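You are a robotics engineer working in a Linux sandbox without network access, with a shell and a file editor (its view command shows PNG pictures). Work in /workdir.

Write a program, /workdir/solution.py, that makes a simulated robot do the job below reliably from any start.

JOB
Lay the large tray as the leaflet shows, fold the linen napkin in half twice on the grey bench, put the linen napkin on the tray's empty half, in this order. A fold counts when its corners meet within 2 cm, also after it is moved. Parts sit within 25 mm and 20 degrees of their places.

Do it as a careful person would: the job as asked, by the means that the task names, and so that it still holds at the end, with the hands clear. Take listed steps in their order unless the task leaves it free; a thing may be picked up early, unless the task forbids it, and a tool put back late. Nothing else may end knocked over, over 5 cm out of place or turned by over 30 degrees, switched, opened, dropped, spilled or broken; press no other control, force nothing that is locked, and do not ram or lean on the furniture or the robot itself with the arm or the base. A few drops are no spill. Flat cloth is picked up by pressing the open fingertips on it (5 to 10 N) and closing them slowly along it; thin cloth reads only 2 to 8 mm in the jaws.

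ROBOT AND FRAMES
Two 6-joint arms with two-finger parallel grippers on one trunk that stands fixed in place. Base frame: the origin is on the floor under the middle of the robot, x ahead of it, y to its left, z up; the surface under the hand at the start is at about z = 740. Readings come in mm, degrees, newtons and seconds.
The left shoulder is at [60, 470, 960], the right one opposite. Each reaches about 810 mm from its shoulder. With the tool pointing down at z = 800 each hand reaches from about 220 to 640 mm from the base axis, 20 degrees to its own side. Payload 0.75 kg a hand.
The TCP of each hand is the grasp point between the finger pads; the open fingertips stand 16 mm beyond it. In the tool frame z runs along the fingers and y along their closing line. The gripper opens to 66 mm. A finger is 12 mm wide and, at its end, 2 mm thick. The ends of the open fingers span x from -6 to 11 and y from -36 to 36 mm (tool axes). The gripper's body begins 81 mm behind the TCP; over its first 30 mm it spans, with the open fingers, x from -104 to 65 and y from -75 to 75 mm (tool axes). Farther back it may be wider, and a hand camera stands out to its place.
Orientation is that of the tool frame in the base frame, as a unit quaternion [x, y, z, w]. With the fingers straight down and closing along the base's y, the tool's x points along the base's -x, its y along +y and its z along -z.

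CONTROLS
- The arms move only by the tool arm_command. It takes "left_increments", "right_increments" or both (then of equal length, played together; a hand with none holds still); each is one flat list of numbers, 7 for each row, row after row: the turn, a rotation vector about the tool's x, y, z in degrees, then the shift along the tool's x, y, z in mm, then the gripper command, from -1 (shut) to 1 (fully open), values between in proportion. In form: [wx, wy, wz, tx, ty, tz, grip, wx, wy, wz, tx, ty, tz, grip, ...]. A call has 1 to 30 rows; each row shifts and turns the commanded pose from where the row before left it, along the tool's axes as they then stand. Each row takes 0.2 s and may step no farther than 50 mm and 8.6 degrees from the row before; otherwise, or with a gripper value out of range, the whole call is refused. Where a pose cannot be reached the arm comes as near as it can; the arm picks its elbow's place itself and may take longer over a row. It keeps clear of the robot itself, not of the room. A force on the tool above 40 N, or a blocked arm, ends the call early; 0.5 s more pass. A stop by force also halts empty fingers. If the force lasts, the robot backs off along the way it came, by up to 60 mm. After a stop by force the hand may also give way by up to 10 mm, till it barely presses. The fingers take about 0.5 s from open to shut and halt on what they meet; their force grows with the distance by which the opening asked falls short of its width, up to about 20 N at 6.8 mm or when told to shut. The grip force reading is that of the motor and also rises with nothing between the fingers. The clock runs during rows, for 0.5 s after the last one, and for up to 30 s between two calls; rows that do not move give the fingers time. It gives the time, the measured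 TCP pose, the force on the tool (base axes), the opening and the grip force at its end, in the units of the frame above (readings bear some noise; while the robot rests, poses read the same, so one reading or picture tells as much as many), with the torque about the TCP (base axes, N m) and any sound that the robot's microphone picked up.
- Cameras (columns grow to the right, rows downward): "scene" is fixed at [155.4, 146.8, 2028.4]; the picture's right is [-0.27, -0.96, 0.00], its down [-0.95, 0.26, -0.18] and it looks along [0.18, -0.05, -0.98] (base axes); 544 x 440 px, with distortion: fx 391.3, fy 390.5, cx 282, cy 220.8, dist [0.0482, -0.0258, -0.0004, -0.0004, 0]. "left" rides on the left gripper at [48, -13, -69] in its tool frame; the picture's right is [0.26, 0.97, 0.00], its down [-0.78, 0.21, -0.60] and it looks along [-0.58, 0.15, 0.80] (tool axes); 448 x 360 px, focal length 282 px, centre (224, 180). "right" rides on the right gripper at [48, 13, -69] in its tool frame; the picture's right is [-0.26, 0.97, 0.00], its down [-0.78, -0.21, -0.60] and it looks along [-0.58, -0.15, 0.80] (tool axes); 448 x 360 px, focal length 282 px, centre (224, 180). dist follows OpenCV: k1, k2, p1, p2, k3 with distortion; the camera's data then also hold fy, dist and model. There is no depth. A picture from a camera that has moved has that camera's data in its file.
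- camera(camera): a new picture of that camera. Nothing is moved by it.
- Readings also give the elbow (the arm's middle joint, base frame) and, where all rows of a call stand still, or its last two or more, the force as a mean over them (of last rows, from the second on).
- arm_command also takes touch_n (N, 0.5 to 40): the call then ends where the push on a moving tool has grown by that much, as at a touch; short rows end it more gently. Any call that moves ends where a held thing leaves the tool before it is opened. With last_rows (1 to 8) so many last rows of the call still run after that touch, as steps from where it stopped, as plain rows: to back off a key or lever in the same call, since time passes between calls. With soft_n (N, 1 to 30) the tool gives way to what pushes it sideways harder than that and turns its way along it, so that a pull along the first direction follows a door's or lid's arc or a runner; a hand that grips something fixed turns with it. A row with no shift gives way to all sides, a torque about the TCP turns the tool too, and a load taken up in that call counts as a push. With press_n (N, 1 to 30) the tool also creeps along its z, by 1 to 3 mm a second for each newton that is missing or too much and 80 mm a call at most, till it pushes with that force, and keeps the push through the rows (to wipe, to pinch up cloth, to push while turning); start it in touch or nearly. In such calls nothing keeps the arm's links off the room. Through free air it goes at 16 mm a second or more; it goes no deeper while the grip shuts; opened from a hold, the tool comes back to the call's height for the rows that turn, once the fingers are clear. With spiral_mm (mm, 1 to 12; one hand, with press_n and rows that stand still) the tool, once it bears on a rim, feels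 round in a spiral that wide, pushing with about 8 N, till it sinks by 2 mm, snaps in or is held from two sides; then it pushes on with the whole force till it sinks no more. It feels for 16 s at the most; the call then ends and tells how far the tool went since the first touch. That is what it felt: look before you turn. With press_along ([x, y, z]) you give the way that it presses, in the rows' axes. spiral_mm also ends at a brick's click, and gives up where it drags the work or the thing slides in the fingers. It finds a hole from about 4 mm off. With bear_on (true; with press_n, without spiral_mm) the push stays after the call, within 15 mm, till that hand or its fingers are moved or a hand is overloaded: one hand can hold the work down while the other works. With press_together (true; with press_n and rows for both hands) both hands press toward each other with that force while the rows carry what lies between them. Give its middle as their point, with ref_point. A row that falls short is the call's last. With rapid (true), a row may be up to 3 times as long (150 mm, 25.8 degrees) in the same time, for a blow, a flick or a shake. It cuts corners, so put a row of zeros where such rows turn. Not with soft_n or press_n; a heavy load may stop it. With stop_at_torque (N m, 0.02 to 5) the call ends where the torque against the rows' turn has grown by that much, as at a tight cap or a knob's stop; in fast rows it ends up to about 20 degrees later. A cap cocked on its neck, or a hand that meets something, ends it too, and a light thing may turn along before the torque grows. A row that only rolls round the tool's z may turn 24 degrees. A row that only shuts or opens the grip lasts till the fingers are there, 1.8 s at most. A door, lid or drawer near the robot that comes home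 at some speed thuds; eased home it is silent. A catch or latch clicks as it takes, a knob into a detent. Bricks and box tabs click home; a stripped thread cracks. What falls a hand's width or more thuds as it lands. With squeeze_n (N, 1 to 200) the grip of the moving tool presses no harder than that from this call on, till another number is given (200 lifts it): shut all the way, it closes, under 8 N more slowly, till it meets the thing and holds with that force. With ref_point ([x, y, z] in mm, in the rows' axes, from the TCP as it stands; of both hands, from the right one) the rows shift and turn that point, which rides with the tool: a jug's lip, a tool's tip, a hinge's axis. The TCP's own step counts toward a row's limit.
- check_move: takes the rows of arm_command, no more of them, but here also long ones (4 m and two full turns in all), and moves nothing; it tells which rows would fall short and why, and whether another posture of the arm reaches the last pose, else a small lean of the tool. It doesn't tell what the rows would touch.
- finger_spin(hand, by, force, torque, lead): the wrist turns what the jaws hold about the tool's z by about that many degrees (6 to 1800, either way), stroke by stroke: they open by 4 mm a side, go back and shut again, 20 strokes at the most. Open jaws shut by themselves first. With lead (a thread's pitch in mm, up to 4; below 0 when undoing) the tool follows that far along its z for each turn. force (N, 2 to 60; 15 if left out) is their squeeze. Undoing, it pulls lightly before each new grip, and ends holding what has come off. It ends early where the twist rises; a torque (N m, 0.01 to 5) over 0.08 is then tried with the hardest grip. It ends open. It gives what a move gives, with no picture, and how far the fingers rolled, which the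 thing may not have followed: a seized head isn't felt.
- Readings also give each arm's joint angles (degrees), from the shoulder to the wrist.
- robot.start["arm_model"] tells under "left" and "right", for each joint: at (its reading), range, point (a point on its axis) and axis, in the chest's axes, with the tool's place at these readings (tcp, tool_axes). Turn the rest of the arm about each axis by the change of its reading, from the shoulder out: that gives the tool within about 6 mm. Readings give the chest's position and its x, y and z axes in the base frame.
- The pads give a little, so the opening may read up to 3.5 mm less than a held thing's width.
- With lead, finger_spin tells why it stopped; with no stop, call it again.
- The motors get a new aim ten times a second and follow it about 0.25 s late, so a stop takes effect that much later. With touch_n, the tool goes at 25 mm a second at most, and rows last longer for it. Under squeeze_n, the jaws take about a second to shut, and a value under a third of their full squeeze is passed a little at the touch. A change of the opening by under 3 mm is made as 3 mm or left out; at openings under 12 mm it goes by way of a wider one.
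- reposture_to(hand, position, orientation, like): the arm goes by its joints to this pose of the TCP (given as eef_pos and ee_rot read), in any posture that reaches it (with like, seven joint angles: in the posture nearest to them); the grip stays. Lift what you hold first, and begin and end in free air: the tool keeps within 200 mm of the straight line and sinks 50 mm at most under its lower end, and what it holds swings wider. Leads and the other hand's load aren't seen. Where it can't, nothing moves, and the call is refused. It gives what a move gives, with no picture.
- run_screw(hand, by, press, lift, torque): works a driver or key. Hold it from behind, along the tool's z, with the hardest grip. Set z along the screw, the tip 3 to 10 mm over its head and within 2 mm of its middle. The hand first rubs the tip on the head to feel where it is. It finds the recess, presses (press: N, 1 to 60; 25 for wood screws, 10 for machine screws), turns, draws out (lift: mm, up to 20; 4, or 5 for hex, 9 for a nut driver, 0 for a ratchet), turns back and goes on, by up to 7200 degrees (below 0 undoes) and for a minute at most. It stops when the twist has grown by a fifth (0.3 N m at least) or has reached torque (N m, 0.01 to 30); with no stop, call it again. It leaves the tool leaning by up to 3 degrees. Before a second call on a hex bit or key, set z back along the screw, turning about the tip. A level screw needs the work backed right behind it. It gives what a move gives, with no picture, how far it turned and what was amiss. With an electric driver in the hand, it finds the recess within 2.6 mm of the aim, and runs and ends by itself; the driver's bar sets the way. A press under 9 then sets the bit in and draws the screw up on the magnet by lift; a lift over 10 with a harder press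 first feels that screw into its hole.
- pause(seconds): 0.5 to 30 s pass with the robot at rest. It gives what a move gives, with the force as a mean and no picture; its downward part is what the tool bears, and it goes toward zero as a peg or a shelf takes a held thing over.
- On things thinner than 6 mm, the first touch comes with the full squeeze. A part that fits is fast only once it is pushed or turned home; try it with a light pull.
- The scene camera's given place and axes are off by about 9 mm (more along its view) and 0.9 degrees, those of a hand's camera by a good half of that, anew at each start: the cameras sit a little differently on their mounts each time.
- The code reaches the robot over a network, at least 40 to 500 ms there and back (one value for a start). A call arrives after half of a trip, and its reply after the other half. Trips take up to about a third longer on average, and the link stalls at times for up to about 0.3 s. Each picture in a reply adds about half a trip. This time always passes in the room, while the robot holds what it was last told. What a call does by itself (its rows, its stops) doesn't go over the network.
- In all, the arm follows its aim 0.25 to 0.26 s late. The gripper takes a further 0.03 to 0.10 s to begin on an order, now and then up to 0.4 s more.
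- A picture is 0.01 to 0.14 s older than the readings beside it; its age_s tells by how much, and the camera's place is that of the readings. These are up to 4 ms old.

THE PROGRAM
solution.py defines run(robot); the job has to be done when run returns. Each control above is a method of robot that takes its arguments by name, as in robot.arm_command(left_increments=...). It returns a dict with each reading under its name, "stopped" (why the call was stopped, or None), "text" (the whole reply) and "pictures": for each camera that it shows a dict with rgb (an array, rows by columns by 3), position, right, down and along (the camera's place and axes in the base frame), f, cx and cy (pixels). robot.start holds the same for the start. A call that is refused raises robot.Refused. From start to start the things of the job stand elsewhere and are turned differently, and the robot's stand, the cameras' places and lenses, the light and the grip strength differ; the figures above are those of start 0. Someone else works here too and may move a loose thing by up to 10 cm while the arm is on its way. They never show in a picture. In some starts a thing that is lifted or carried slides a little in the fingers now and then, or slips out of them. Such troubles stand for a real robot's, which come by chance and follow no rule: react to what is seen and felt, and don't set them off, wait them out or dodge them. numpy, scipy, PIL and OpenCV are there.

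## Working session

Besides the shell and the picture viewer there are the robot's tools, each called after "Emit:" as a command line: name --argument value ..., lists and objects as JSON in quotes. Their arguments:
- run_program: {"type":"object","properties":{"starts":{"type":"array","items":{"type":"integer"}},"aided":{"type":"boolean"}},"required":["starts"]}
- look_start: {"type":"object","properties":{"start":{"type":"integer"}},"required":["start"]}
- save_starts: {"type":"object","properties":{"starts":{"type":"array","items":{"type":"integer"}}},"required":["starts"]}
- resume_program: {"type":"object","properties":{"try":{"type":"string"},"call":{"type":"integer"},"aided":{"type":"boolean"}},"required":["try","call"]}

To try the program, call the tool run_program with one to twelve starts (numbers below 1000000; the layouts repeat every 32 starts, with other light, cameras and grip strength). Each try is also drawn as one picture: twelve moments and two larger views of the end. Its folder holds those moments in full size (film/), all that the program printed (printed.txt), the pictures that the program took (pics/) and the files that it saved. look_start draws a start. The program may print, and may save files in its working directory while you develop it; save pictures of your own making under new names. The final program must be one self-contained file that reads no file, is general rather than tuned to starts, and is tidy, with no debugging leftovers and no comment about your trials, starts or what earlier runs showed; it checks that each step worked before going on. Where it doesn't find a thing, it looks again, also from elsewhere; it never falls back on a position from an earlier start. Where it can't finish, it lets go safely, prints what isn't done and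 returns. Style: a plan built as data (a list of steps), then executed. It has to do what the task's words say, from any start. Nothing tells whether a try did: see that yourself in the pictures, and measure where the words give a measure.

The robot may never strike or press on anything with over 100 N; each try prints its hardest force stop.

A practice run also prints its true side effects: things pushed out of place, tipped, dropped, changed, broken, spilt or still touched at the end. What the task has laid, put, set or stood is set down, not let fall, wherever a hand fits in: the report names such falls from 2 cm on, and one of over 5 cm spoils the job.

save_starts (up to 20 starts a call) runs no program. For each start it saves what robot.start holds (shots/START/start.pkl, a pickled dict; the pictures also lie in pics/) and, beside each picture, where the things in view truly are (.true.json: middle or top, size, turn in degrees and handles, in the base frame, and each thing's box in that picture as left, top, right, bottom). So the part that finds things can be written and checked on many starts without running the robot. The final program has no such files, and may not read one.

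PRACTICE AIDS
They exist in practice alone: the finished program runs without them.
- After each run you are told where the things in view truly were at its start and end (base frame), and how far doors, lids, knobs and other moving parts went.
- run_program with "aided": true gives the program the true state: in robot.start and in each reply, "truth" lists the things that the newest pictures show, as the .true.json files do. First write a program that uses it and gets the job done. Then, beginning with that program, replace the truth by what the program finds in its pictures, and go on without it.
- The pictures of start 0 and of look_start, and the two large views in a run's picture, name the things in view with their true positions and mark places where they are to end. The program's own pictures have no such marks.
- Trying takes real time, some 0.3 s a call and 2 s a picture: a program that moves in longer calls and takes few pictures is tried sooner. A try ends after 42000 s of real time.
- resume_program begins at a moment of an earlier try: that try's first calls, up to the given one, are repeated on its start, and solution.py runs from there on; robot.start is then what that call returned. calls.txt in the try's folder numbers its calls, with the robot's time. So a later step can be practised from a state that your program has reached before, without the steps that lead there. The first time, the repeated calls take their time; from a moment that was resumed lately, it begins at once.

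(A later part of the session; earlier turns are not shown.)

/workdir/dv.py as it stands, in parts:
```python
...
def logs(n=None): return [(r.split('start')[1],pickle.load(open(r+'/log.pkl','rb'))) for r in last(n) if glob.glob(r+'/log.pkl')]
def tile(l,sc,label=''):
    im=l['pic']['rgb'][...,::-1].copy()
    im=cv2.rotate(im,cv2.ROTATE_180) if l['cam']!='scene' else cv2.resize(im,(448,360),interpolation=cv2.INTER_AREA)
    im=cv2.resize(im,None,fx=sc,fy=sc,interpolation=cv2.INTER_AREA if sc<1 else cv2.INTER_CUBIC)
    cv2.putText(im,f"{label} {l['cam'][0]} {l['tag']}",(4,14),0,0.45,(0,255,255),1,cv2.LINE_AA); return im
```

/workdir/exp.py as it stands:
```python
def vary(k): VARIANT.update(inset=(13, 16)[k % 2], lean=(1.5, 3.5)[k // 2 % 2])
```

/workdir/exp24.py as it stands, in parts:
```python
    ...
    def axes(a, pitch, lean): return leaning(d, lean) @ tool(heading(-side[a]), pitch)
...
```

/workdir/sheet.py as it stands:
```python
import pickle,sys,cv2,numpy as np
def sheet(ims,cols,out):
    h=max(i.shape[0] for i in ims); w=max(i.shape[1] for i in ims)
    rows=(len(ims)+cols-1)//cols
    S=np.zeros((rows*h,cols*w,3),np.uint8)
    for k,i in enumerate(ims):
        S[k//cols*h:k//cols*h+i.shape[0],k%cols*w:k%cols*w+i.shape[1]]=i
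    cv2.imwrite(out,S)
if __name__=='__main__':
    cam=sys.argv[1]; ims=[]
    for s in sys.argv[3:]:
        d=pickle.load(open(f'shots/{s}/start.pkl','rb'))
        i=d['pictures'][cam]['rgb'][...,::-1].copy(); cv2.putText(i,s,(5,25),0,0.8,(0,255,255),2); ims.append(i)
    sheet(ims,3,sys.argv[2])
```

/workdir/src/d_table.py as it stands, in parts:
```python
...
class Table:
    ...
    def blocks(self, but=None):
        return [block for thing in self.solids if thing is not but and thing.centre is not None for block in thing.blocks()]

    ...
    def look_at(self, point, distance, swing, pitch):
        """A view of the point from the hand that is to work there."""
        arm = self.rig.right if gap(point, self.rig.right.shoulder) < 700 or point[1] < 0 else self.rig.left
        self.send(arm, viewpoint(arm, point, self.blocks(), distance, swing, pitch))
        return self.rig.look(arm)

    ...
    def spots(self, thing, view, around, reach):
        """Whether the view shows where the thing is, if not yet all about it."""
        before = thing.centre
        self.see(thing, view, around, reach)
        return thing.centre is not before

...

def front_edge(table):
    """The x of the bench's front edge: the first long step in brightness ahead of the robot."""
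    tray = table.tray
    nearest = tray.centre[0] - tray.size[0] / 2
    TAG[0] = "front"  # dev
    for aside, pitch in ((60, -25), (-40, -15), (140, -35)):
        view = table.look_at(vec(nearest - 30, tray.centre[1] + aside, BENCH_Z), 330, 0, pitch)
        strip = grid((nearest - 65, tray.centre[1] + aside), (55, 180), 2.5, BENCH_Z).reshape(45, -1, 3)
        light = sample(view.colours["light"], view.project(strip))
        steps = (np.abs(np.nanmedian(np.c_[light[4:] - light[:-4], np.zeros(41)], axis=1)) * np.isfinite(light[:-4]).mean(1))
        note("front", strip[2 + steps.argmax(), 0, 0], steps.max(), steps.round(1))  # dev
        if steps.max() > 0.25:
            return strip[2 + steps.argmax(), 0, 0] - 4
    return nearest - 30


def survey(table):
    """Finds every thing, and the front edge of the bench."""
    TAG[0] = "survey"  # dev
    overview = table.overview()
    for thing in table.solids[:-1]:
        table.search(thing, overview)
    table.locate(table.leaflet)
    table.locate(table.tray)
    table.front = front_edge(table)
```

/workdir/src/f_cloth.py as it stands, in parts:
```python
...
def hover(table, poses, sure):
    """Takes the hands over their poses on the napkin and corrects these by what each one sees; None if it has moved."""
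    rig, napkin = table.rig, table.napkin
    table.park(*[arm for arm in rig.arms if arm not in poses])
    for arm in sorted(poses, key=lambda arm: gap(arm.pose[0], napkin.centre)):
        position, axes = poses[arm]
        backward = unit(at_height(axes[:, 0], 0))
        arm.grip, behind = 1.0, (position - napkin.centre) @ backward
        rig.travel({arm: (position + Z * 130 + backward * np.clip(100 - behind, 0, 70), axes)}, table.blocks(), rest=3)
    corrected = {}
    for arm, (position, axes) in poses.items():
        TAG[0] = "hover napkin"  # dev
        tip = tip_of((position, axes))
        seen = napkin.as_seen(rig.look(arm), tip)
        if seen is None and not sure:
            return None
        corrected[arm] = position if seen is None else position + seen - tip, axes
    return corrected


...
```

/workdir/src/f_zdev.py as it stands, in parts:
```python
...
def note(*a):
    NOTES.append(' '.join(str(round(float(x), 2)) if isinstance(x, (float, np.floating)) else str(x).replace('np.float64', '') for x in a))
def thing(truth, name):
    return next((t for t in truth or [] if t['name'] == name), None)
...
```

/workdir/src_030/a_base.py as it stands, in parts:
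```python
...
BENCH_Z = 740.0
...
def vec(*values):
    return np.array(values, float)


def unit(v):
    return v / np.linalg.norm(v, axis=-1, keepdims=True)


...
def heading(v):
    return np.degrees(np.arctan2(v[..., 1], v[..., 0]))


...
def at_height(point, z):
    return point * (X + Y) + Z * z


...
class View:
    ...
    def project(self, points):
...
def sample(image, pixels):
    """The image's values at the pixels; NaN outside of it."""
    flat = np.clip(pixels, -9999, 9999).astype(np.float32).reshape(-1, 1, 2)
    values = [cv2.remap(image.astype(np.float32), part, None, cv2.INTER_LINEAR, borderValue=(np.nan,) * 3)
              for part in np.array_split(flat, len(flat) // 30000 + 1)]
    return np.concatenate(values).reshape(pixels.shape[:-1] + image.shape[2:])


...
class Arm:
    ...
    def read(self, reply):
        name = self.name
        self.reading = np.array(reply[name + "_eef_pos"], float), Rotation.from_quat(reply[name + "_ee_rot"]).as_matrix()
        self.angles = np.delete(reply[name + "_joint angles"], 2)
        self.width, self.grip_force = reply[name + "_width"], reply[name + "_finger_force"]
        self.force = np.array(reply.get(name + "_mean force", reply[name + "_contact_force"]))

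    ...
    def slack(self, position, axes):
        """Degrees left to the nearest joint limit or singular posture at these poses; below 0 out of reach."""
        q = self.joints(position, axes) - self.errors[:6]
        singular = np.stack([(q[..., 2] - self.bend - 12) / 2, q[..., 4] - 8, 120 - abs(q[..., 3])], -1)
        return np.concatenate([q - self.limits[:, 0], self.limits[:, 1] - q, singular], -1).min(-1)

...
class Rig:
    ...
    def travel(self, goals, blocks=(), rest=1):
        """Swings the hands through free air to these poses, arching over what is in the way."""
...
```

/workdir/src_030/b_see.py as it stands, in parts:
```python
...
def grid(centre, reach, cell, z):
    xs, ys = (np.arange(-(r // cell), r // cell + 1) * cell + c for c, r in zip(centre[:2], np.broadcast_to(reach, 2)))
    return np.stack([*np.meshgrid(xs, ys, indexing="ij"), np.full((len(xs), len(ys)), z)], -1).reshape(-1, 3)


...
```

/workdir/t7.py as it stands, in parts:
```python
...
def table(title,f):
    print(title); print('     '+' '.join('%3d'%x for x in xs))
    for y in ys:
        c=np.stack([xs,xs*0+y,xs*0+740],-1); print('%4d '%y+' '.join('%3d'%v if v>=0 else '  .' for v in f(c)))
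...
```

```bash
cd /workdir && python3 - <<'E'
def sub(path, old, new):
    s=open(path).read(); assert s.count(old)==1,(path,old,s.count(old)); open(path,'w').write(s.replace(old,new))
s=open('src/d_table.py').read(); i=s.index('def front_edge(table):'); j=s.index('def survey(table):')
open('src/d_table.py','w').write(s[:i]+'''def front_edge(table):
    """The x of the bench's front edge: the last long step in brightness between the robot and the tray."""
    tray = table.tray
    nearest = tray.centre[0] - tray.size[0] / 2
    TAG[0] = "front"  # dev
    for aside, pitch in ((60, -25), (-40, -15), (140, -35)):
        view = table.look_at(vec(nearest - 30, tray.centre[1] + aside, BENCH_Z), 330, 0, pitch)
        strip = grid((nearest - 68, tray.centre[1] + aside), (55, 150), 2.5, BENCH_Z).reshape(45, -1, 3)
        light = np.log(sample(view.rgb.mean(2), view.project(strip)) + 4)
        steps = np.abs(np.nan_to_num(np.clip(light[3:] - light[:-3], -0.3, 0.3)).mean(1))
        note("front", strip[np.flatnonzero(steps >= 0.7 * steps.max())[-1], 0, 0], steps.max(), (steps * 100).astype(int))  # dev
        if steps.max() > 0.07:
            return strip[np.flatnonzero(steps > 0.7 * steps.max())[-1], 0, 0] - 3
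    return nearest - 30


'''+s[j:])
sub('src/f_cloth.py','''        backward = unit(at_height(axes[:, 0], 0))
        arm.grip, behind = 1.0, (position - napkin.centre) @ backward
        rig.travel({arm: (position + Z * 130 + backward * np.clip(100 - behind, 0, 70), axes)}, table.blocks(), rest=3)
''','''        backward = unit(at_height(axes[:, 0], 0))
        shifts = np.linspace(1, 0, 8)[:, None] * np.clip(100 - (position - napkin.centre) @ backward, 0, 70)
        spots, arm.grip = position + Z * 130 + backward * shifts, 1.0
        rig.travel({arm: (spots[np.minimum(arm.slack(spots, axes), 2).argmax()], axes)}, table.blocks(), rest=3)
''')
E
./mk.sh exp.py && time python3 dry.py 1 3 15 2>&1 | cut -c1-170; python3 - <<'E'
import sys; sys.path.insert(0,'/workdir')
import os; os.chdir('/workdir')
from dv import *
for s,L in logs('030'):
    t=thing(L[-1]['truth'],'linen napkin') or thing(L[-2]['truth'],'linen napkin'); z=thing(L[-1]['truth'],"tray's empty half")
    c=A(t['own_corners']).mean(0); print(s,t['centre'],z and z.get('centre',z.get('top')),round(heading(c-A(t['centre']))))
print(z)
E
```

```text
1 t 329 calls 121 cpu 10
     plan saucer left [430.   0. 740.] 3.0 ease 10.79 
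     plan saucer right [ 479. -503.  748.] 0 ease 9.23 
     plan cup left [430.   0. 740.] 32.0 ease 25.68 
     plan cup right [ 479. -503.  752.] 180.0 ease 9.52 
     plan sugar sachet right [ 361. -501.  748.] 90.0 ease 4.13 
     plan fold [450. -50. 740.] 92.05 to [ 400. -120.  740.] 165.0 [ 12. -30.  10.] [  0. -30. -20.] ease 8.94
     plan fold [412.2 -74.6 740. ] 75.0 to [410. -40. 740.] 90.0 [32. 30. 20.] [32. 30. 30.] ease 9.0
     option 0 right 9.37 -90.0 8.0 8.0 30.0 -8.74
     option taken right 9.37 -8.74
3 t 338 calls 126 cpu 10
     plan saucer left [390. -80. 748.] 9.0 ease 10.79 
     plan saucer right [ 429. -253.  748.] 0 ease 6.79 
     plan cup left [390. -80. 748.] 133.0 ease 13.15 
     plan cup right [ 429. -253.  752.] 180.0 ease 9.52 
     plan sugar sachet right [ 311. -251.  748.] 90.0 ease 4.13 
     plan fold [343. 234. 740.] 89.59 to [400.  80. 740.] 5.0 [ -4.  30. -10.] [24. 30. 20.] ease 6.28
     plan fold [395.9 126.8 740. ] 95.0 to [380. 120. 740.] 75.0 [32. 30. 30.] [32. 30. 20.] ease 9.0
     option 0 right 6.18 90.0 24.0 0.0 30.0 -9.81
     option taken right 6.18 -9.81
15 t 323 calls 122 cpu 10
     plan saucer left [410.  20. 740.] -6.0 ease 10.79 
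     plan saucer right [ 479. -403.  748.] 0 ease 8.17 
     plan cup left [410.  20. 740.] 86.0 ease 11.2 
     plan cup right [ 479. -403.  752.] 180.0 ease 9.52 
     plan sugar sachet right [ 361. -401.  748.] 90.0 ease 4.13 
     plan fold [450.  50. 740.] 92.05 to [400.  60. 740.] 5.0 [  0.  30. -20.] [12. 30. 20.] ease 9.0
     plan fold [395.6 109.8 740. ] 95.0 to [410.  20. 740.] 90.0 [32. 30. 30.] [32. 30. 20.] ease 9.0
     option 0 right 6.9 -90.0 0.0 8.0 30.0 -9.01
     option taken right 6.9 -9.01
12 [437.0, -379.0, 753.0] [440.0, -382.0, 748.0] 118
13 [436.0, -376.0, 752.0] [440.0, -382.0, 748.0] 115
14 [378.0, -329.0, 754.0] [390.0, -332.0, 748.0] 96
15 [436.0, -234.0, 752.0] [440.0, -232.0, 748.0] 108
32 [384.0, -328.0, 752.0] [390.0, -332.0, 748.0] 116
33 [432.0, -348.0, 753.0] [440.0, -332.0, 748.0] 123
34 [446.0, -247.0, 753.0] [440.0, -232.0, 748.0] 118
35 [341.0, 127.0, 744.0] [390.0, -82.0, 748.0] 119
36 [442.0, -399.0, 753.0] [440.0, -382.0, 748.0] 137
37 [399.0, -293.0, 752.0] [390.0, -282.0, 748.0] 139
38 [450.0, -100.0, 740.0] [440.0, -382.0, 748.0] 0
39 [450.0, -147.0, 740.0] [440.0, -432.0, 748.0] 63
{'name': "tray's empty half", 'top': [440.0, -432.0, 748.0], 'size': [174.0, 190.0], 'yaw': -90.0}
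real	0m31.988s
user	0m30.945s
sys	0m1.006s
```

Emit:
run_program --starts '[40,41,42,43,44,45,46,47,65,67,70,71]' --aided true

```text
start 40: the program ran to its end; ended at 406 s after 191 calls; force stops 0; side effects: none; picture: runs/031_start40/film.png
truly, at the start (base frame, mm): green saucer middle [335.0, 175.0, 751.0], turned 176.0 degrees; green cup middle [521.0, 274.0, 771.0], turned 164.0 degrees; sugar sachet middle [624.0, -261.0, 781.0], turned -106.0 degrees; linen napkin middle [450.0, -50.0, 740.0], its own corners [[305.0, 85.0, 740.0], [315.0, -195.0, 740.0], [595.0, -185.0, 740.0], [585.0, 95.0, 740.0]], 100% lying open; grey bench top [610.0, -150.0, 740.0], turned -90.0 degrees; tray's empty half top [440.0, -332.0, 748.0], turned -90.0 degrees; large wooden tray middle [440.0, -415.0, 748.0], turned -90.0 degrees
truly, at the end (base frame, mm): green saucer middle [476.0, -497.0, 759.0], turned 177.0 degrees; green cup middle [462.0, -493.0, 786.0], turned 180.0 degrees; sugar sachet middle [360.0, -505.0, 750.0], turned 180.0 degrees; linen napkin middle [427.0, -330.0, 752.0], its own corners [[371.0, -262.0, 752.0], [374.0, -258.0, 753.0], [369.0, -260.0, 748.0], [376.0, -261.0, 753.0]], 18% lying open; grey bench top [610.0, -150.0, 740.0], turned -90.0 degrees; tray's empty half top [440.0, -332.0, 748.0], turned -90.0 degrees; large wooden tray middle [440.0, -415.0, 748.0], turned -90.0 degrees

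start 41: the program ran to its end; ended at 544 s after 222 calls; force stops 0; side effects: none; picture: runs/031_start41/film.png
truly, at the start (base frame, mm): green saucer middle [356.0, 323.0, 751.0], turned -86.0 degrees; green cup middle [665.0, 180.0, 771.0], turned -74.0 degrees; sugar sachet middle [629.0, -222.0, 781.0], turned -75.0 degrees; linen napkin middle [442.0, 42.0, 740.0], its own corners [[290.0, 169.0, 740.0], [316.0, -110.0, 740.0], [594.0, -84.0, 740.0], [568.0, 195.0, 740.0]], 100% lying open; grey bench top [610.0, -50.0, 740.0], turned -90.0 degrees; tray's empty half top [440.0, -232.0, 748.0], turned -90.0 degrees; microwave timer dial middle [600.0, 927.0, 1007.0], turned to 0.0 degrees (shut 0.0, open 300.0); brass finial middle [400.0, -1040.0, 775.0], turned -90.0 degrees; brass finial middle [450.0, -1040.0, 775.0], turned -90.0 degrees; dark post middle [450.0, -1090.0, 830.0], turned -90.0 degrees
truly, at the end (base frame, mm): green saucer middle [476.0, -400.0, 759.0], turned -87.0 degrees; green cup middle [461.0, -402.0, 786.0], turned 175.0 degrees; sugar sachet middle [361.0, -400.0, 750.0], turned 180.0 degrees; linen napkin middle [441.0, -241.0, 753.0], its own corners [[375.0, -172.0, 748.0], [384.0, -177.0, 749.0], [382.0, -175.0, 749.0], [366.0, -191.0, 748.0]], 19% lying open; grey bench top [610.0, -50.0, 740.0], turned -90.0 degrees; tray's empty half top [440.0, -232.0, 748.0], turned -90.0 degrees; large wooden tray middle [440.0, -315.0, 748.0], turned -90.0 degrees
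truly, parts that move: microwave timer dial turns from 0 (shut) to 300 (open) degrees: 0 at the start, 0 to 0 on the way, 0 at the end

start 42: the program ran to its end; ended at 458 s after 213 calls; force stops 0; side effects: none; picture: runs/031_start42/film.png
truly, at the start (base frame, mm): green saucer middle [368.0, 233.0, 751.0], turned -86.0 degrees; green cup middle [552.0, 271.0, 771.0], turned 130.0 degrees; sugar sachet middle [582.0, -230.0, 781.0], turned -88.0 degrees; linen napkin middle [381.0, -53.0, 740.0], its own corners [[248.0, 94.0, 740.0], [234.0, -186.0, 740.0], [514.0, -200.0, 740.0], [528.0, 80.0, 740.0]], 100% lying open; grey bench top [560.0, -150.0, 740.0], turned -90.0 degrees; tray's empty half top [390.0, -332.0, 748.0], turned -90.0 degrees; large wooden tray middle [390.0, -415.0, 748.0], turned -90.0 degrees; sugar holder middle [582.0, -230.0, 752.0], turned -88.0 degrees; leaflet middle [732.0, -438.0, 873.0], turned -92.0 degrees
truly, at the end (base frame, mm): green saucer middle [426.0, -494.0, 759.0], turned -85.0 degrees; green cup middle [407.0, -493.0, 786.0], turned -173.0 degrees; sugar sachet middle [312.0, -495.0, 750.0], turned 0.0 degrees; linen napkin middle [380.0, -323.0, 752.0], its own corners [[320.0, -256.0, 748.0], [330.0, -253.0, 750.0], [330.0, -247.0, 749.0], [324.0, -256.0, 749.0]], 19% lying open; grey bench top [560.0, -150.0, 740.0], turned -90.0 degrees; tray's empty half top [390.0, -332.0, 748.0], turned -90.0 degrees; large wooden tray middle [390.0, -415.0, 748.0], turned -90.0 degrees

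start 43: the program ran to its end; ended at 465 s after 210 calls; force stops 0; side effects: none; picture: runs/031_start43/film.png
truly, at the start (base frame, mm): green saucer middle [400.0, 396.0, 751.0], turned -84.0 degrees; green cup middle [582.0, 274.0, 771.0], turned -81.0 degrees; sugar sachet middle [566.0, -218.0, 781.0], turned -94.0 degrees; linen napkin middle [386.0, 16.0, 740.0], its own corners [[239.0, 148.0, 740.0], [254.0, -131.0, 740.0], [533.0, -116.0, 740.0], [518.0, 163.0, 740.0]], 100% lying open; grey bench top [560.0, -100.0, 740.0], turned -90.0 degrees; tray's empty half top [390.0, -282.0, 748.0], turned -90.0 degrees; sugar holder middle [566.0, -218.0, 752.0], turned -94.0 degrees; large wooden tray middle [390.0, -365.0, 748.0], turned -90.0 degrees; leaflet middle [733.0, -239.0, 873.0], turned -95.0 degrees
truly, at the end (base frame, mm): green saucer middle [425.0, -450.0, 759.0], turned -82.0 degrees; green cup middle [413.0, -451.0, 786.0], turned -179.0 degrees; sugar sachet middle [310.0, -453.0, 750.0], turned -180.0 degrees; linen napkin middle [382.0, -281.0, 754.0], its own corners [[342.0, -205.0, 748.0], [334.0, -205.0, 752.0], [330.0, -206.0, 750.0], [351.0, -256.0, 757.0]], 18% lying open; grey bench top [560.0, -100.0, 740.0], turned -90.0 degrees; tray's empty half top [390.0, -282.0, 748.0], turned -90.0 degrees; large wooden tray middle [390.0, -365.0, 748.0], turned -90.0 degrees

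start 44: the program ran to its end; ended at 417 s after 166 calls; force stops 0; side effects: none; picture: runs/031_start44/film.png
truly, at the start (base frame, mm): green saucer middle [342.0, 178.0, 751.0], turned -6.0 degrees; green cup middle [560.0, 204.0, 771.0], turned -85.0 degrees; sugar sachet middle [632.0, -337.0, 781.0], turned -81.0 degrees; linen napkin middle [489.0, -82.0, 740.0], its own corners [[326.0, 31.0, 740.0], [376.0, -245.0, 740.0], [652.0, -195.0, 740.0], [602.0, 81.0, 740.0]], 100% lying open; grey bench top [610.0, -200.0, 740.0], turned -90.0 degrees; tray's empty half top [440.0, -382.0, 748.0], turned -90.0 degrees; large wooden tray middle [440.0, -465.0, 748.0], turned -90.0 degrees; sugar holder middle [632.0, -337.0, 752.0], turned -81.0 degrees
truly, at the end (base frame, mm): green saucer middle [482.0, -544.0, 759.0], turned -4.0 degrees; green cup middle [470.0, -545.0, 786.0], turned -174.0 degrees; sugar sachet middle [361.0, -551.0, 750.0], turned -179.0 degrees; linen napkin middle [388.0, -61.0, 749.0], its own corners [[241.0, -10.0, 740.0], [488.0, -142.0, 744.0], [520.0, -73.0, 740.0], [272.0, 11.0, 797.0]], 33% lying open; grey bench top [610.0, -200.0, 740.0], turned -90.0 degrees; tray's empty half top [440.0, -382.0, 748.0], turned -90.0 degrees; large wooden tray middle [440.0, -465.0, 748.0], turned -90.0 degrees
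Could not fold the napkin in half: the napkin is nowhere to be seen.
Not done: fold the napkin in half; fold the napkin in half again; put the napkin on the tray's empty half.

start 45: the program ran to its end; ended at 467 s after 195 calls; force stops 0; side effects: none; picture: runs/031_start45/film.png
truly, at the start (base frame, mm): green saucer middle [348.0, 207.0, 751.0], turned -160.0 degrees; green cup middle [559.0, 192.0, 771.0], turned -155.0 degrees; sugar sachet middle [652.0, -294.0, 781.0], turned -103.0 degrees; linen napkin middle [466.0, -80.0, 740.0], its own corners [[317.0, 50.0, 740.0], [336.0, -229.0, 740.0], [615.0, -210.0, 740.0], [596.0, 69.0, 740.0]], 100% lying open; grey bench top [610.0, -200.0, 740.0], turned -90.0 degrees; tray's empty half top [440.0, -382.0, 748.0], turned -90.0 degrees; large wooden tray middle [440.0, -465.0, 748.0], turned -90.0 degrees; sugar holder middle [652.0, -294.0, 752.0], turned -103.0 degrees
truly, at the end (base frame, mm): green saucer middle [481.0, -544.0, 759.0], turned -156.0 degrees; green cup middle [467.0, -542.0, 786.0], turned -170.0 degrees; sugar sachet middle [362.0, -555.0, 750.0], turned -180.0 degrees; linen napkin middle [430.0, -372.0, 754.0], its own corners [[380.0, -297.0, 754.0], [372.0, -304.0, 751.0], [385.0, -297.0, 748.0], [386.0, -297.0, 754.0]], 19% lying open; grey bench top [610.0, -200.0, 740.0], turned -90.0 degrees; tray's empty half top [440.0, -382.0, 748.0], turned -90.0 degrees; large wooden tray middle [440.0, -465.0, 748.0], turned -90.0 degrees

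start 46: the program ran to its end; ended at 467 s after 210 calls; force stops 0; side effects: none; picture: runs/031_start46/film.png
truly, at the start (base frame, mm): green saucer middle [417.0, 218.0, 751.0], turned -5.0 degrees; green cup middle [601.0, 197.0, 771.0], turned 30.0 degrees; sugar sachet middle [579.0, -360.0, 781.0], turned -71.0 degrees; linen napkin middle [375.0, -53.0, 740.0], its own corners [[245.0, 97.0, 740.0], [225.0, -183.0, 740.0], [505.0, -203.0, 740.0], [525.0, 77.0, 740.0]], 100% lying open; grey bench top [560.0, -150.0, 740.0], turned -90.0 degrees; tray's empty half top [390.0, -332.0, 748.0], turned -90.0 degrees; large wooden tray middle [390.0, -415.0, 748.0], turned -90.0 degrees; sugar holder middle [579.0, -360.0, 752.0], turned -71.0 degrees; leaflet middle [796.0, -331.0, 873.0], turned -88.0 degrees
truly, at the end (base frame, mm): green saucer middle [423.0, -497.0, 759.0], turned -1.0 degrees; green cup middle [406.0, -502.0, 786.0], turned -171.0 degrees; sugar sachet middle [305.0, -501.0, 750.0], turned 3.0 degrees; linen napkin middle [374.0, -326.0, 752.0], its own corners [[322.0, -256.0, 755.0], [321.0, -256.0, 756.0], [322.0, -253.0, 756.0], [320.0, -263.0, 754.0]], 17% lying open; grey bench top [560.0, -150.0, 740.0], turned -90.0 degrees; tray's empty half top [390.0, -332.0, 748.0], turned -90.0 degrees; large wooden tray middle [390.0, -415.0, 748.0], turned -90.0 degrees

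start 47: the program ran to its end; ended at 230 s after 90 calls; force stops 0; side effects: none; picture: runs/031_start47/film.png
truly, at the start (base frame, mm): green saucer middle [418.0, 281.0, 751.0], turned 174.0 degrees; green cup middle [701.0, 187.0, 771.0], turned 86.0 degrees; sugar sachet middle [621.0, -116.0, 781.0], turned -87.0 degrees; linen napkin middle [450.0, 50.0, 740.0], its own corners [[305.0, 185.0, 740.0], [315.0, -95.0, 740.0], [595.0, -85.0, 740.0], [585.0, 195.0, 740.0]], 100% lying open; grey bench top [610.0, -50.0, 740.0], turned -90.0 degrees; tray's empty half top [440.0, -232.0, 748.0], turned -90.0 degrees; brass finial middle [400.0, -1040.0, 775.0], turned -90.0 degrees; brass finial middle [450.0, -1040.0, 775.0], turned -90.0 degrees; dark post middle [450.0, -1090.0, 830.0], turned -90.0 degrees
truly, at the end (base frame, mm): green saucer middle [481.0, -402.0, 759.0], turned 171.0 degrees; green cup middle [706.0, 112.0, 771.0], turned 86.0 degrees; sugar sachet middle [621.0, -116.0, 781.0], turned -87.0 degrees; linen napkin middle [450.0, 50.0, 740.0], its own corners [[305.0, 185.0, 740.0], [315.0, -95.0, 740.0], [595.0, -85.0, 740.0], [585.0, 195.0, 740.0]], 100% lying open; grey bench top [610.0, -50.0, 740.0], turned -90.0 degrees; tray's empty half top [440.0, -232.0, 748.0], turned -90.0 degrees; large wooden tray middle [440.0, -315.0, 748.0], turned -90.0 degrees
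Could not set the cup on the saucer: no hand can take the cup from where it is.
Not done: set the cup on the saucer; lay the sugar sachet in front of the saucer; fold the napkin in half; fold the napkin in half again; put the napkin on the tray's empty half.

start 65: the program ran to its end; ended at 501 s after 234 calls; force stops 0; side effects: none; picture: runs/031_start65/film.png
truly, at the start (base frame, mm): green saucer middle [337.0, 254.0, 751.0], turned -117.0 degrees; green cup middle [594.0, 213.0, 771.0], turned 32.0 degrees; sugar sachet middle [635.0, -357.0, 781.0], turned -95.0 degrees; linen napkin middle [450.0, -50.0, 740.0], its own corners [[305.0, 85.0, 740.0], [315.0, -195.0, 740.0], [595.0, -185.0, 740.0], [585.0, 95.0, 740.0]], 100% lying open; grey bench top [610.0, -150.0, 740.0], turned -90.0 degrees; tray's empty half top [440.0, -332.0, 748.0], turned -90.0 degrees; large wooden tray middle [440.0, -415.0, 748.0], turned -90.0 degrees; sugar holder middle [635.0, -357.0, 752.0], turned -95.0 degrees
truly, at the end (base frame, mm): green saucer middle [476.0, -496.0, 759.0], turned -116.0 degrees; green cup middle [461.0, -503.0, 787.0], turned -175.0 degrees; sugar sachet middle [360.0, -503.0, 750.0], turned 0.0 degrees; linen napkin middle [432.0, -328.0, 752.0], its own corners [[377.0, -253.0, 749.0], [391.0, -258.0, 752.0], [391.0, -247.0, 748.0], [366.0, -262.0, 753.0]], 20% lying open; grey bench top [610.0, -150.0, 740.0], turned -90.0 degrees; tray's empty half top [440.0, -332.0, 748.0], turned -90.0 degrees; large wooden tray middle [440.0, -415.0, 748.0], turned -90.0 degrees

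start 67: the program ran to its end; ended at 509 s after 238 calls; force stops 0; side effects: none; picture: runs/031_start67/film.png
truly, at the start (base frame, mm): green saucer middle [417.0, 437.0, 751.0], turned 99.0 degrees; green cup middle [656.0, 191.0, 771.0], turned 133.0 degrees; sugar sachet middle [572.0, -59.0, 781.0], turned -113.0 degrees; linen napkin middle [343.0, 234.0, 740.0], its own corners [[204.0, 375.0, 740.0], [202.0, 95.0, 740.0], [482.0, 93.0, 740.0], [484.0, 373.0, 740.0]], 100% lying open; grey bench top [560.0, 100.0, 740.0], turned -90.0 degrees; tray's empty half top [390.0, -82.0, 748.0], turned -90.0 degrees; brass finial middle [400.0, -890.0, 775.0], turned -90.0 degrees; brass finial middle [350.0, -890.0, 775.0], turned -90.0 degrees; dark post middle [400.0, -940.0, 830.0], turned -90.0 degrees; brass finial middle [450.0, -890.0, 775.0], turned -90.0 degrees; dark post middle [450.0, -940.0, 830.0], turned -90.0 degrees; drip needle middle [499.0, -942.0, 805.0], turned -90.0 degrees; post board middle [420.0, -940.0, 757.0], turned -90.0 degrees; sugar holder middle [572.0, -59.0, 752.0], turned -113.0 degrees
truly, at the end (base frame, mm): green saucer middle [431.0, -250.0, 759.0], turned 104.0 degrees; green cup middle [418.0, -247.0, 786.0], turned 178.0 degrees; sugar sachet middle [310.0, -255.0, 750.0], turned -175.0 degrees; linen napkin middle [382.0, -96.0, 753.0], its own corners [[318.0, -33.0, 748.0], [324.0, -35.0, 750.0], [309.0, -44.0, 749.0], [315.0, -40.0, 749.0]], 17% lying open; grey bench top [560.0, 100.0, 740.0], turned -90.0 degrees; tray's empty half top [390.0, -82.0, 748.0], turned -90.0 degrees

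start 70: the program ran to its end; ended at 429 s after 193 calls; force stops 0; side effects: none; picture: runs/031_start70/film.png
truly, at the start (base frame, mm): green saucer middle [329.0, 146.0, 751.0], turned 71.0 degrees; green cup middle [638.0, 179.0, 771.0], turned -68.0 degrees; sugar sachet middle [625.0, -276.0, 781.0], turned -76.0 degrees; linen napkin middle [450.0, -100.0, 740.0], its own corners [[305.0, 35.0, 740.0], [315.0, -245.0, 740.0], [595.0, -235.0, 740.0], [585.0, 45.0, 740.0]], 100% lying open; grey bench top [610.0, -200.0, 740.0], turned -90.0 degrees; tray's empty half top [440.0, -382.0, 748.0], turned -90.0 degrees; microwave timer dial middle [600.0, 777.0, 1007.0], turned to 0.0 degrees (shut 0.0, open 300.0); microwave power dial middle [600.0, 777.0, 1104.0], turned to 180.0 degrees (shut 0.0, open 180.0); large wooden tray middle [440.0, -465.0, 748.0], turned -90.0 degrees; sugar holder middle [625.0, -276.0, 752.0], turned -76.0 degrees
truly, at the end (base frame, mm): green saucer middle [479.0, -544.0, 759.0], turned 41.0 degrees; green cup middle [467.0, -545.0, 786.0], turned -171.0 degrees; sugar sachet middle [362.0, -553.0, 750.0], turned -180.0 degrees; linen napkin middle [430.0, -380.0, 753.0], its own corners [[361.0, -323.0, 750.0], [361.0, -327.0, 749.0], [364.0, -319.0, 749.0], [369.0, -317.0, 749.0]], 18% lying open; grey bench top [610.0, -200.0, 740.0], turned -90.0 degrees; tray's empty half top [440.0, -382.0, 748.0], turned -90.0 degrees; large wooden tray middle [440.0, -465.0, 748.0], turned -90.0 degrees
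truly, parts that move: microwave timer dial turns from 0 (shut) to 300 (open) degrees: 0 at the start, 0 to 0 on the way, 0 at the end; microwave power dial turns from 0 (shut) to 180 (open) degrees: 180 at the start, 180 to 180 on the way, 180 at the end

start 71: the program ran to its end; ended at 467 s after 204 calls; force stops 0; side effects: none; picture: runs/031_start71/film.png
truly, at the start (base frame, mm): green saucer middle [338.0, 184.0, 751.0], turned -86.0 degrees; green cup middle [524.0, 92.0, 771.0], turned -37.0 degrees; sugar sachet middle [629.0, -354.0, 781.0], turned -80.0 degrees; linen napkin middle [450.0, -150.0, 740.0], its own corners [[305.0, -15.0, 740.0], [315.0, -295.0, 740.0], [595.0, -285.0, 740.0], [585.0, -5.0, 740.0]], 100% lying open; grey bench top [610.0, -250.0, 740.0], turned -90.0 degrees; tray's empty half top [440.0, -432.0, 748.0], turned -90.0 degrees; microwave timer dial middle [600.0, 727.0, 1007.0], turned to 0.0 degrees (shut 0.0, open 300.0); microwave power dial middle [600.0, 727.0, 1104.0], turned to 180.0 degrees (shut 0.0, open 180.0); large wooden tray middle [440.0, -515.0, 748.0], turned -90.0 degrees; sugar holder middle [629.0, -354.0, 752.0], turned -80.0 degrees; leaflet middle [781.0, -471.0, 873.0], turned -86.0 degrees
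truly, at the end (base frame, mm): green saucer middle [476.0, -603.0, 759.0], turned -113.0 degrees; green cup middle [458.0, -606.0, 787.0], turned 172.0 degrees; sugar sachet middle [360.0, -599.0, 750.0], turned -180.0 degrees; linen napkin middle [420.0, -429.0, 754.0], its own corners [[363.0, -359.0, 758.0], [348.0, -372.0, 758.0], [358.0, -366.0, 756.0], [370.0, -360.0, 758.0]], 20% lying open; grey bench top [610.0, -250.0, 740.0], turned -90.0 degrees; tray's empty half top [440.0, -432.0, 748.0], turned -90.0 degrees; large wooden tray middle [440.0, -515.0, 748.0], turned -90.0 degrees
truly, parts that move: microwave timer dial turns from 0 (shut) to 300 (open) degrees: 0 at the start, 0 to 0 on the way, 0 at the end; microwave power dial turns from 0 (shut) to 180 (open) degrees: 180 at the start, 180 to 180 on the way, 180 at the end
```

```bash
cd /workdir && cp -r src src_031; python3 ca.py 031 inset lean; python3 cb.py 031 | cut -c1-230; python3 cc.py 031 | sed -n '/F2/,$p'; for d in runs/031_*; do echo -n "$(basename $d): $(grep -h '^front' $d/notes.txt | cut -c1-18 | tr '\n' ' ') | "; done
```

```text
 40 inset:13,lean:1.5 | F1 lean 10,-20 w-1 L[3, -3] R[-6, -3] h13 o0.46 | F2 74>90 w[3.9, 2.0] lv[-0.2, -0.3] asym -2 [3,-4] [-7,3] [1,-2] h19 = 12 | C 9>7>7
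 41 inset:16,lean:1.5 | F1 lean -20,20 w1 L[6, -1] R[-1, -1] h15 o0.47 | F2 96>90 w[3.7, 2.8] lv[-0.2, 0.5] asym 0 [-11,18] [-17,13] [-17,15] h20 = 23 | C 21>23>23
 42 inset:13,lean:3.5 | F1 lean 0,30 w1 L[-1, 1] R[-5, 1] h17 o0.45 | F2 103>105 w[1.9, 3.6] lv[0.4, -0.3] asym -8 [4,-2] [-5,4] [-5,9] h18 = 14 | C 14>13>13
 43 inset:16,lean:3.5 | F1 lean 0,30 w1 L[40, 25] R[0, 0] h16 o0.44 | F2 104>90 w[2.0, 2.2] lv[-0.2, -0.2] asym 15 [19,46] [22,51] [29,47] h26 = 56 | C 57>56>54
 44 inset:13,lean:3.5 | F1 lean 10,-20 w-1 L[28, -25] R[75, -13] h57 o0.33
 45 inset:16,lean:1.5 | F1 lean 10,-20 w-1 L[-1, 1] R[-2, 0] h13 o0.46 | F2 75>90 w[2.0, 2.2] lv[0.3, 0.1] asym -1 [-74,-2] [-10,12] [-7,12] h25 = 74 | C 73>15>16
 46 inset:16,lean:1.5 | F1 lean 0,30 w1 L[4, 2] R[1, 1] h15 o0.44 | F2 103>105 w[1.9, 1.9] lv[0.0, -0.0] asym -15 [3,5] [0,8] [-1,10] h19 = 10 | C 11>10>10
 47 inset:16,lean:1.5
 65 inset:13,lean:1.5 | F1 lean -10,30 w1 L[5, -6] R[5, -6] h16 o0.45 | F2 103>90 w[2.0, 2.0] lv[0.2, 0.2] asym -4 [-9,10] [-23,9] [-21,18] h16 = 28 | C 29>29>29
 67 inset:16,lean:3.5 | F1 lean -10,20 w1 L[2, 2] R[0, 2] h11 o0.44 | F2 93>75 w[2.9, 3.6] lv[-0.7, -0.5] asym -5 [-2,5] [-8,5] [5,-2] h25 = 15 | C 14>15>17
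 70 inset:16,lean:1.5 | F1 lean 10,-20 w-1 L[5, -2] R[1, -1] h12 o0.47 | F2 76>90 w[2.0, 2.0] lv[0.1, -0.7] asym 1 [-3,6] [-11,13] [-2,7] h16 = 17 | C 13>12>13
 71 inset:16,lean:3.5 | F1 lean -0,-30 w-1 L[1, 0] R[-4, 1] h13 o0.47 | F2 74>90 w[3.6, 4.0] lv[0.1, 0.1] asym -13 [-10,5] [-25,19] [-17,16] h22 = 31 | C 24>25>25
031 40  [3,-4][-7,3][1,-2]=12 > [4,-3][-5,-1][3,-2]=9 > [5,-3][-2,-4][2,-4]=7 > [5,-3][-2,-3][2,-4]=7 lv -1.7 -1.5 shift -0.9 -22.5 z 1.1 F 8 w 2.0 None
031 41  [-11,18][-17,13][-17,15]=23 > [-11,18][-14,12][-15,15]=21 > [-9,18][-19,14][-17,16]=23 > [-9,19][-18,14][-16,16]=23 lv -1.6 -1.2 shift -0.9 -21.4 z -0.5 F 4 w 2.3 None
031 42  [4,-2][-5,4][-5,9]=14 > [4,-2][-5,2][-4,10]=14 > [4,0][-7,3][-5,9]=13 > [4,-1][-6,4][-5,10]=13 lv -3.5 -3.6 shift -0.5 -24.3 z 0.5 F 7 w 2.1 None
031 43  [18,46][21,51][28,48]=56 > [19,48][30,49][31,48]=57 > [17,50][28,46][31,46]=56 > [18,48][26,47][30,45]=54 lv -3.6 -3.5 shift -0.1 -22.4 z 0.5 F 7 w 2.2 None
031 45  [-74,5][-9,13][-6,13]=74 > [-73,8][-9,13][-6,11]=73 > [-11,9][-12,7][-6,7]=15 > [-11,9][-12,10][-7,8]=16 lv -1.3 -0.9 shift 0.9 -21.4 z 0.4 F 6 w 2.0 None
031 46  [3,5][0,8][-1,10]=10 > [-1,7][4,6][1,11]=11 > [0,8][1,6][0,10]=10 > [-1,7][0,7][-1,10]=10 lv -1.5 -1.2 shift -0.1 -23.9 z 0.1 F 7 w 2.2 None
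031 65  [-9,10][-23,10][-20,19]=28 > [-10,11][-22,9][-21,20]=29 > [-9,11][-24,7][-22,19]=29 > [-9,11][-24,8][-22,19]=29 lv -1.5 -0.9 shift 0.2 -18.9 z 0.6 F 9 w 2.0 None
031 67  [-2,5][-8,5][5,-2]=15 > [-4,5][-5,1][6,-5]=14 > [-3,6][-7,2][6,-6]=15 > [-3,7][-9,4][6,-4]=17 lv -3.3 -3.7 shift 1.1 -17.9 z 2.5 F 0 w 2.2 None
031 70  [-3,6][-11,13][-2,7]=17 > [-4,7][-5,12][1,7]=13 > [-3,7][-8,9][-1,3]=12 > [-3,8][-9,9][0,4]=13 lv -1.5 -0.9 shift -0.0 -21.7 z 0.1 F 3 w 2.0 None
031 71  [-10,5][-26,18][-18,15]=31 > [-11,5][-21,12][-15,15]=24 > [-10,7][-22,13][-14,14]=25 > [-10,6][-22,13][-15,14]=25 lv -3.4 -2.9 shift -1.7 -22.1 z 0.5 F 4 w 2.0 None
F2: drawn bl bu tu tl | side x4 | top-bottom along tang | upper-lower along tang | shiftL shiftR wL wR
031 40  25.8  24.2  31.5  31.6  -4.4  -2.8  -4.4  -1.3  -4.5   2.5  -2.5   0.5   1.1   1.6   3.9   2.0
031 41  23.5  22.4  30.1  30.3  -3.5  -2.6  -0.2   0.8 -11.5   5.0  -5.5   8.0   1.8  -0.4   3.7   2.8
031 42  29.4  29.9  34.5  31.5   1.9   4.1  -2.1  -1.4  -6.7   7.5   1.5  -3.7   1.1   1.0   1.9   3.6
031 43  29.1  30.1  32.0  30.1   3.0   3.2   0.5   0.9  16.0  26.0   6.0  25.0   0.6   0.1   2.0   2.2
031 45  24.1  24.7  31.8  31.3  -6.5  -4.5  -2.8  -0.9  28.5  13.0 -38.5  -1.0   3.1   0.2   2.0   2.2
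031 46  27.3  28.3  34.9  35.8  -3.1  -2.9   0.4   4.3  -1.8   6.8   1.7   1.5   3.4  -0.8   1.9   1.9
031 65  32.3  35.0  34.0  33.1   2.3   4.0   0.4  19.0 -17.5   8.5  -5.5   0.5   2.3   1.2   2.0   2.0
031 67  33.4  31.6  37.1  30.9  11.7   9.6   0.1  -3.6  -0.7  -0.8  -7.2   6.1   2.4   5.0   2.9   3.6
031 70  26.2  25.5  32.0  32.3  -2.3  -1.1  -0.4   2.8  -5.0   7.0  -6.0   6.0   1.8   5.2   2.0   2.0
031 71  27.9  28.6  30.0  31.0  -0.8  -2.0  -2.8   0.7 -16.0  15.0  -9.0   4.0   0.9  -0.2   3.6   4.0
031_start40: front 234.88 0.25   | 031_start41: front 247.88 0.2 [  | 031_start42: front 190.25 0.23   | 031_start43: front 191.0 0.27 [  | 031_start44: front 245.25 0.21   | 031_start45: front 241.75 0.25   | 031_start46: front 191.88 0.21   | 031_start47: front 231.75 0.27   | 031_start65: front 230.88 0.24   | 031_start67: front 188.5 0.3 [   | 031_start70: front 245.25 0.26   | 031_start71: front 233.88 0.3 [  | 
```

```bash
cd /workdir && for s in 43 44 45; do echo "== $s"; awk '/RESULT lay the sugar/{f=1} f' runs/031_start$s/notes.txt | grep -E "^(pic|REL|STOP|as seen|plan fold|tilts|  napkin|above)" | head -34 | cut -c1-175 | sed 's/  */ /g'; done | grep -v "^tilts\|locate tray" | head -100
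```

```text
== 43
pic 48 right locate napkin None
 napkin seen [[239, 149, 740], [249, -131, 740], [528, -121, 740], [519, 159, 740]] 740.0 1.0 [[239, 149], [249, -131], [528, -121], [519, 159]]
plan fold [383.2 12.8 740. ] 92.16 to [380. 80. 740.] 15.0 [-4. 30. 0.] [ 8. 30. 30.] ease 9.0
pic 49 left hover napkin None
as seen [ 0. -0.4 0. ] 44 63
pic 50 right hover napkin None
as seen [-0.9 -0.3 0. ] 41 63
above [-1.2 -0.8 4.1] [-0.9 0.9 4.2]
REL pinch l level 0.0 0.0 shift 0.8 0.9 z -0.0 F 16 w 1.7 None
REL pinch r level 0.0 0.1 shift -0.3 -0.3 z 0.0 F 18 w 1.7 None
pic 51 left pinch None
pic 52 right pinch None
 napkin pinch [[261, 148, 740], [279, -132, 740], [501, -123, 740], [490, 157, 740]] 753.0 0.83 [[261, 148], [279, -132], [501, -123], [490, 157]]
REL up 1.7 1.7 None
pic 53 right hang None
REL hang 1.7 1.7 None
REL laid 1.7 1.7 None
pic 54 right laid None
 napkin laid [[491, 216, 750], [220, 149, 741], [221, 150, 740], [482, 168, 740]] 756.0 0.41 [[221, 150], [241, 44], [514, 106], [491, 216]]
pic 55 right locate napkin None
 napkin seen [[495, 210, 748], [222, 151, 741], [222, 151, 740], [481, 165, 740]] 756.0 0.44 [[222, 151], [248, 34], [514, 96], [495, 210]]
pic 56 right locate napkin None
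 napkin seen [[495, 210, 748], [222, 151, 741], [222, 151, 740], [481, 165, 740]] 756.0 0.44 [[222, 151], [248, 34], [514, 96], [495, 210]]
plan fold [374.8 122.2 740. ] 103.64 to [380. -20. 740.] 90.0 [32. 30. 30.] [32. 30. 30.] ease 9.0
pic 57 left hover napkin None
as seen [ 1.5 -5.8 0. ] 18 46
pic 58 right hover napkin None
as seen [0.5 5.2 0. ] 40 46
above [0.2 0.1 4.7] [-1.7 -0.4 2.8]
REL pinch l level 0.0 -0.2 shift 1.1 0.6 z 2.2 F 15 w 2.0 None
REL pinch r level -0.2 -0.2 shift 0.0 0.1 z 1.8 F 17 w 2.2 None
pic 59 left pinch None
== 44
pic 43 right locate napkin None
 napkin seen [[326, 31, 740], [376, -245, 740], [652, -195, 740], [602, 81, 740]] 740.0 1.0 [[326, 31], [376, -245], [652, -195], [602, 81]]
plan fold [494.1 -79.1 740. ] 100.61 to [ 400. -120. 740.] 165.0 [ 12. -30. 10.] [ -4. -30. -20.] ease 9.0
pic 44 left hover napkin None
as seen [-0.1 0.3 0. ] 38 66
pic 45 right hover napkin None
as seen [-0.2 0.1 0. ] 44 66
above [-0.2 0.4 4.9] [0.2 0.7 4.5]
REL pinch l level 0.2 0.1 shift 0.8 1.1 z 0.4 F 17 w 1.6 None
REL pinch r level 0.1 -0.1 shift 0.1 0.9 z -0.2 F 16 w 1.6 None
pic 46 left pinch None
pic 47 right pinch None
 napkin pinch [[349, 32, 740], [404, -242, 740], [632, -201, 740], [585, 75, 740]] 751.0 0.87 [[349, 32], [404, -242], [632, -201], [585, 75]]
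REL up 1.6 1.6 None
STOP 327.0 stopped in row 10 (right hand): the held thing left the tool; the commanded pose is now the measured one [('left', [452.0, 50.0, 889.0], [-7.0, 8.0, -2.0]), ('right
pic 48 right hang None
REL hang 1.6 0.0 stopped in row 10 (right hand): the held thing left the tool; the commanded pose is now the measured one
REL laid 1.6 0.0 None
pic 49 right laid None
 napkin laid [[242, -10, 741], [488, -142, 744], [520, -73, 740], [270, 7, 797]] 797.0 0.32 [[259, -92], [488, -142], [529, -56], [242, -10]]
pic 50 right locate napkin None
pic 51 right locate napkin None
pic 52 right locate napkin None
pic 53 scene locate napkin None
pic 54 right locate napkin None
pic 55 right locate napkin None
pic 56 left locate napkin None
pic 57 right locate napkin None
pic 58 left locate napkin None
pic 59 left locate napkin None
pic 60 scene final None
== 45
pic 43 right locate napkin None
 napkin seen [[317, 50, 740], [336, -229, 740], [615, -210, 740], [596, 69, 740]] 740.0 1.0 [[317, 50], [336, -229], [615, -210], [596, 69]]
plan fold [468.1 -81.5 740. ] 93.72 to [ 400. -120. 740.] 165.0 [ 12. -30. 10.] [ 0. -30. -20.] ease 9.0
pic 44 left hover napkin None
as seen [0.4 0.1 0. ] 39 59
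pic 45 right hover napkin None
as seen [ 0. -0.3 0. ] 35 59
above [-0.2 -0.7 5. ] [0.1 0.5 5.2]
REL pinch l level 0.2 0.4 shift 0.4 0.5 z 1.1 F 19 w 1.8 None
REL pinch r level 0.1 0.1 shift 1.2 0.3 z 0.2 F 17 w 1.8 None
pic 46 left pinch None
pic 47 right pinch None
 napkin pinch [[338, 52, 740], [359, -228, 740], [593, -212, 740], [576, 68, 740]] 756.0 0.87 [[338, 52], [359, -228], [593, -212], [576, 68]]
REL up 1.8 1.8 None
pic 48 right hang None
REL hang 1.8 1.8 None
REL laid 1.5 1.8 None
pic 49 right laid None
 napkin laid [[290, 26, 743], [562, -43, 740], [561, -44, 742], [289, 25, 743]] 757.0 0.44 [[262, -82], [533, -156], [562, -43], [290, 26]]
pic 50 right locate napkin None
 napkin seen [[289, 27, 743], [560, -43, 740], [559, -45, 742], [288, 26, 743]] 753.0 0.46 [[260, -91], [527, -163], [560, -43], [289, 27]]
pic 51 right locate napkin None
 napkin seen [[289, 27, 743], [560, -43, 740], [559, -45, 742], [288, 26, 743]] 753.0 0.46 [[260, -91], [527, -163], [560, -43], [289, 27]]
plan fold [410.6 -70.6 740. ] 74.98 to [410. -40. 740.] 90.0 [32. 30. 20.] [32. 30. 30.] ease 9.0
pic 52 left hover napkin None
as seen [0.6 0.5 0. ] 30 40
pic 53 right hover napkin None
as seen [0.5 0.1 0. ] 37 40
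above [0.2 0. 5.9] [ 0.2 -1. 3.9]
REL pinch l level 0.2 0.3 shift 0.7 3.1 z 2.8 F 18 w 2.0 None
REL pinch r level 0.2 0.1 shift 0.8 0.2 z 2.2 F 17 w 2.2 None
pic 54 left pinch None
```

```bash
cd /workdir && python3 - <<'E'
from dv import *
Ls=dict(logs('031'))
sel=[('43',51),('43',52),('43',53),('43',54),('43',55),('44',46),('44',47),('44',48),('44',50),('45',56),('45',57),('45',58)]
sheet([tile(Ls[s][i],0.95,f'{s}:{i}') for s,i in sel],4,'tmp/a.png')
E
```

```text
(no output)
```

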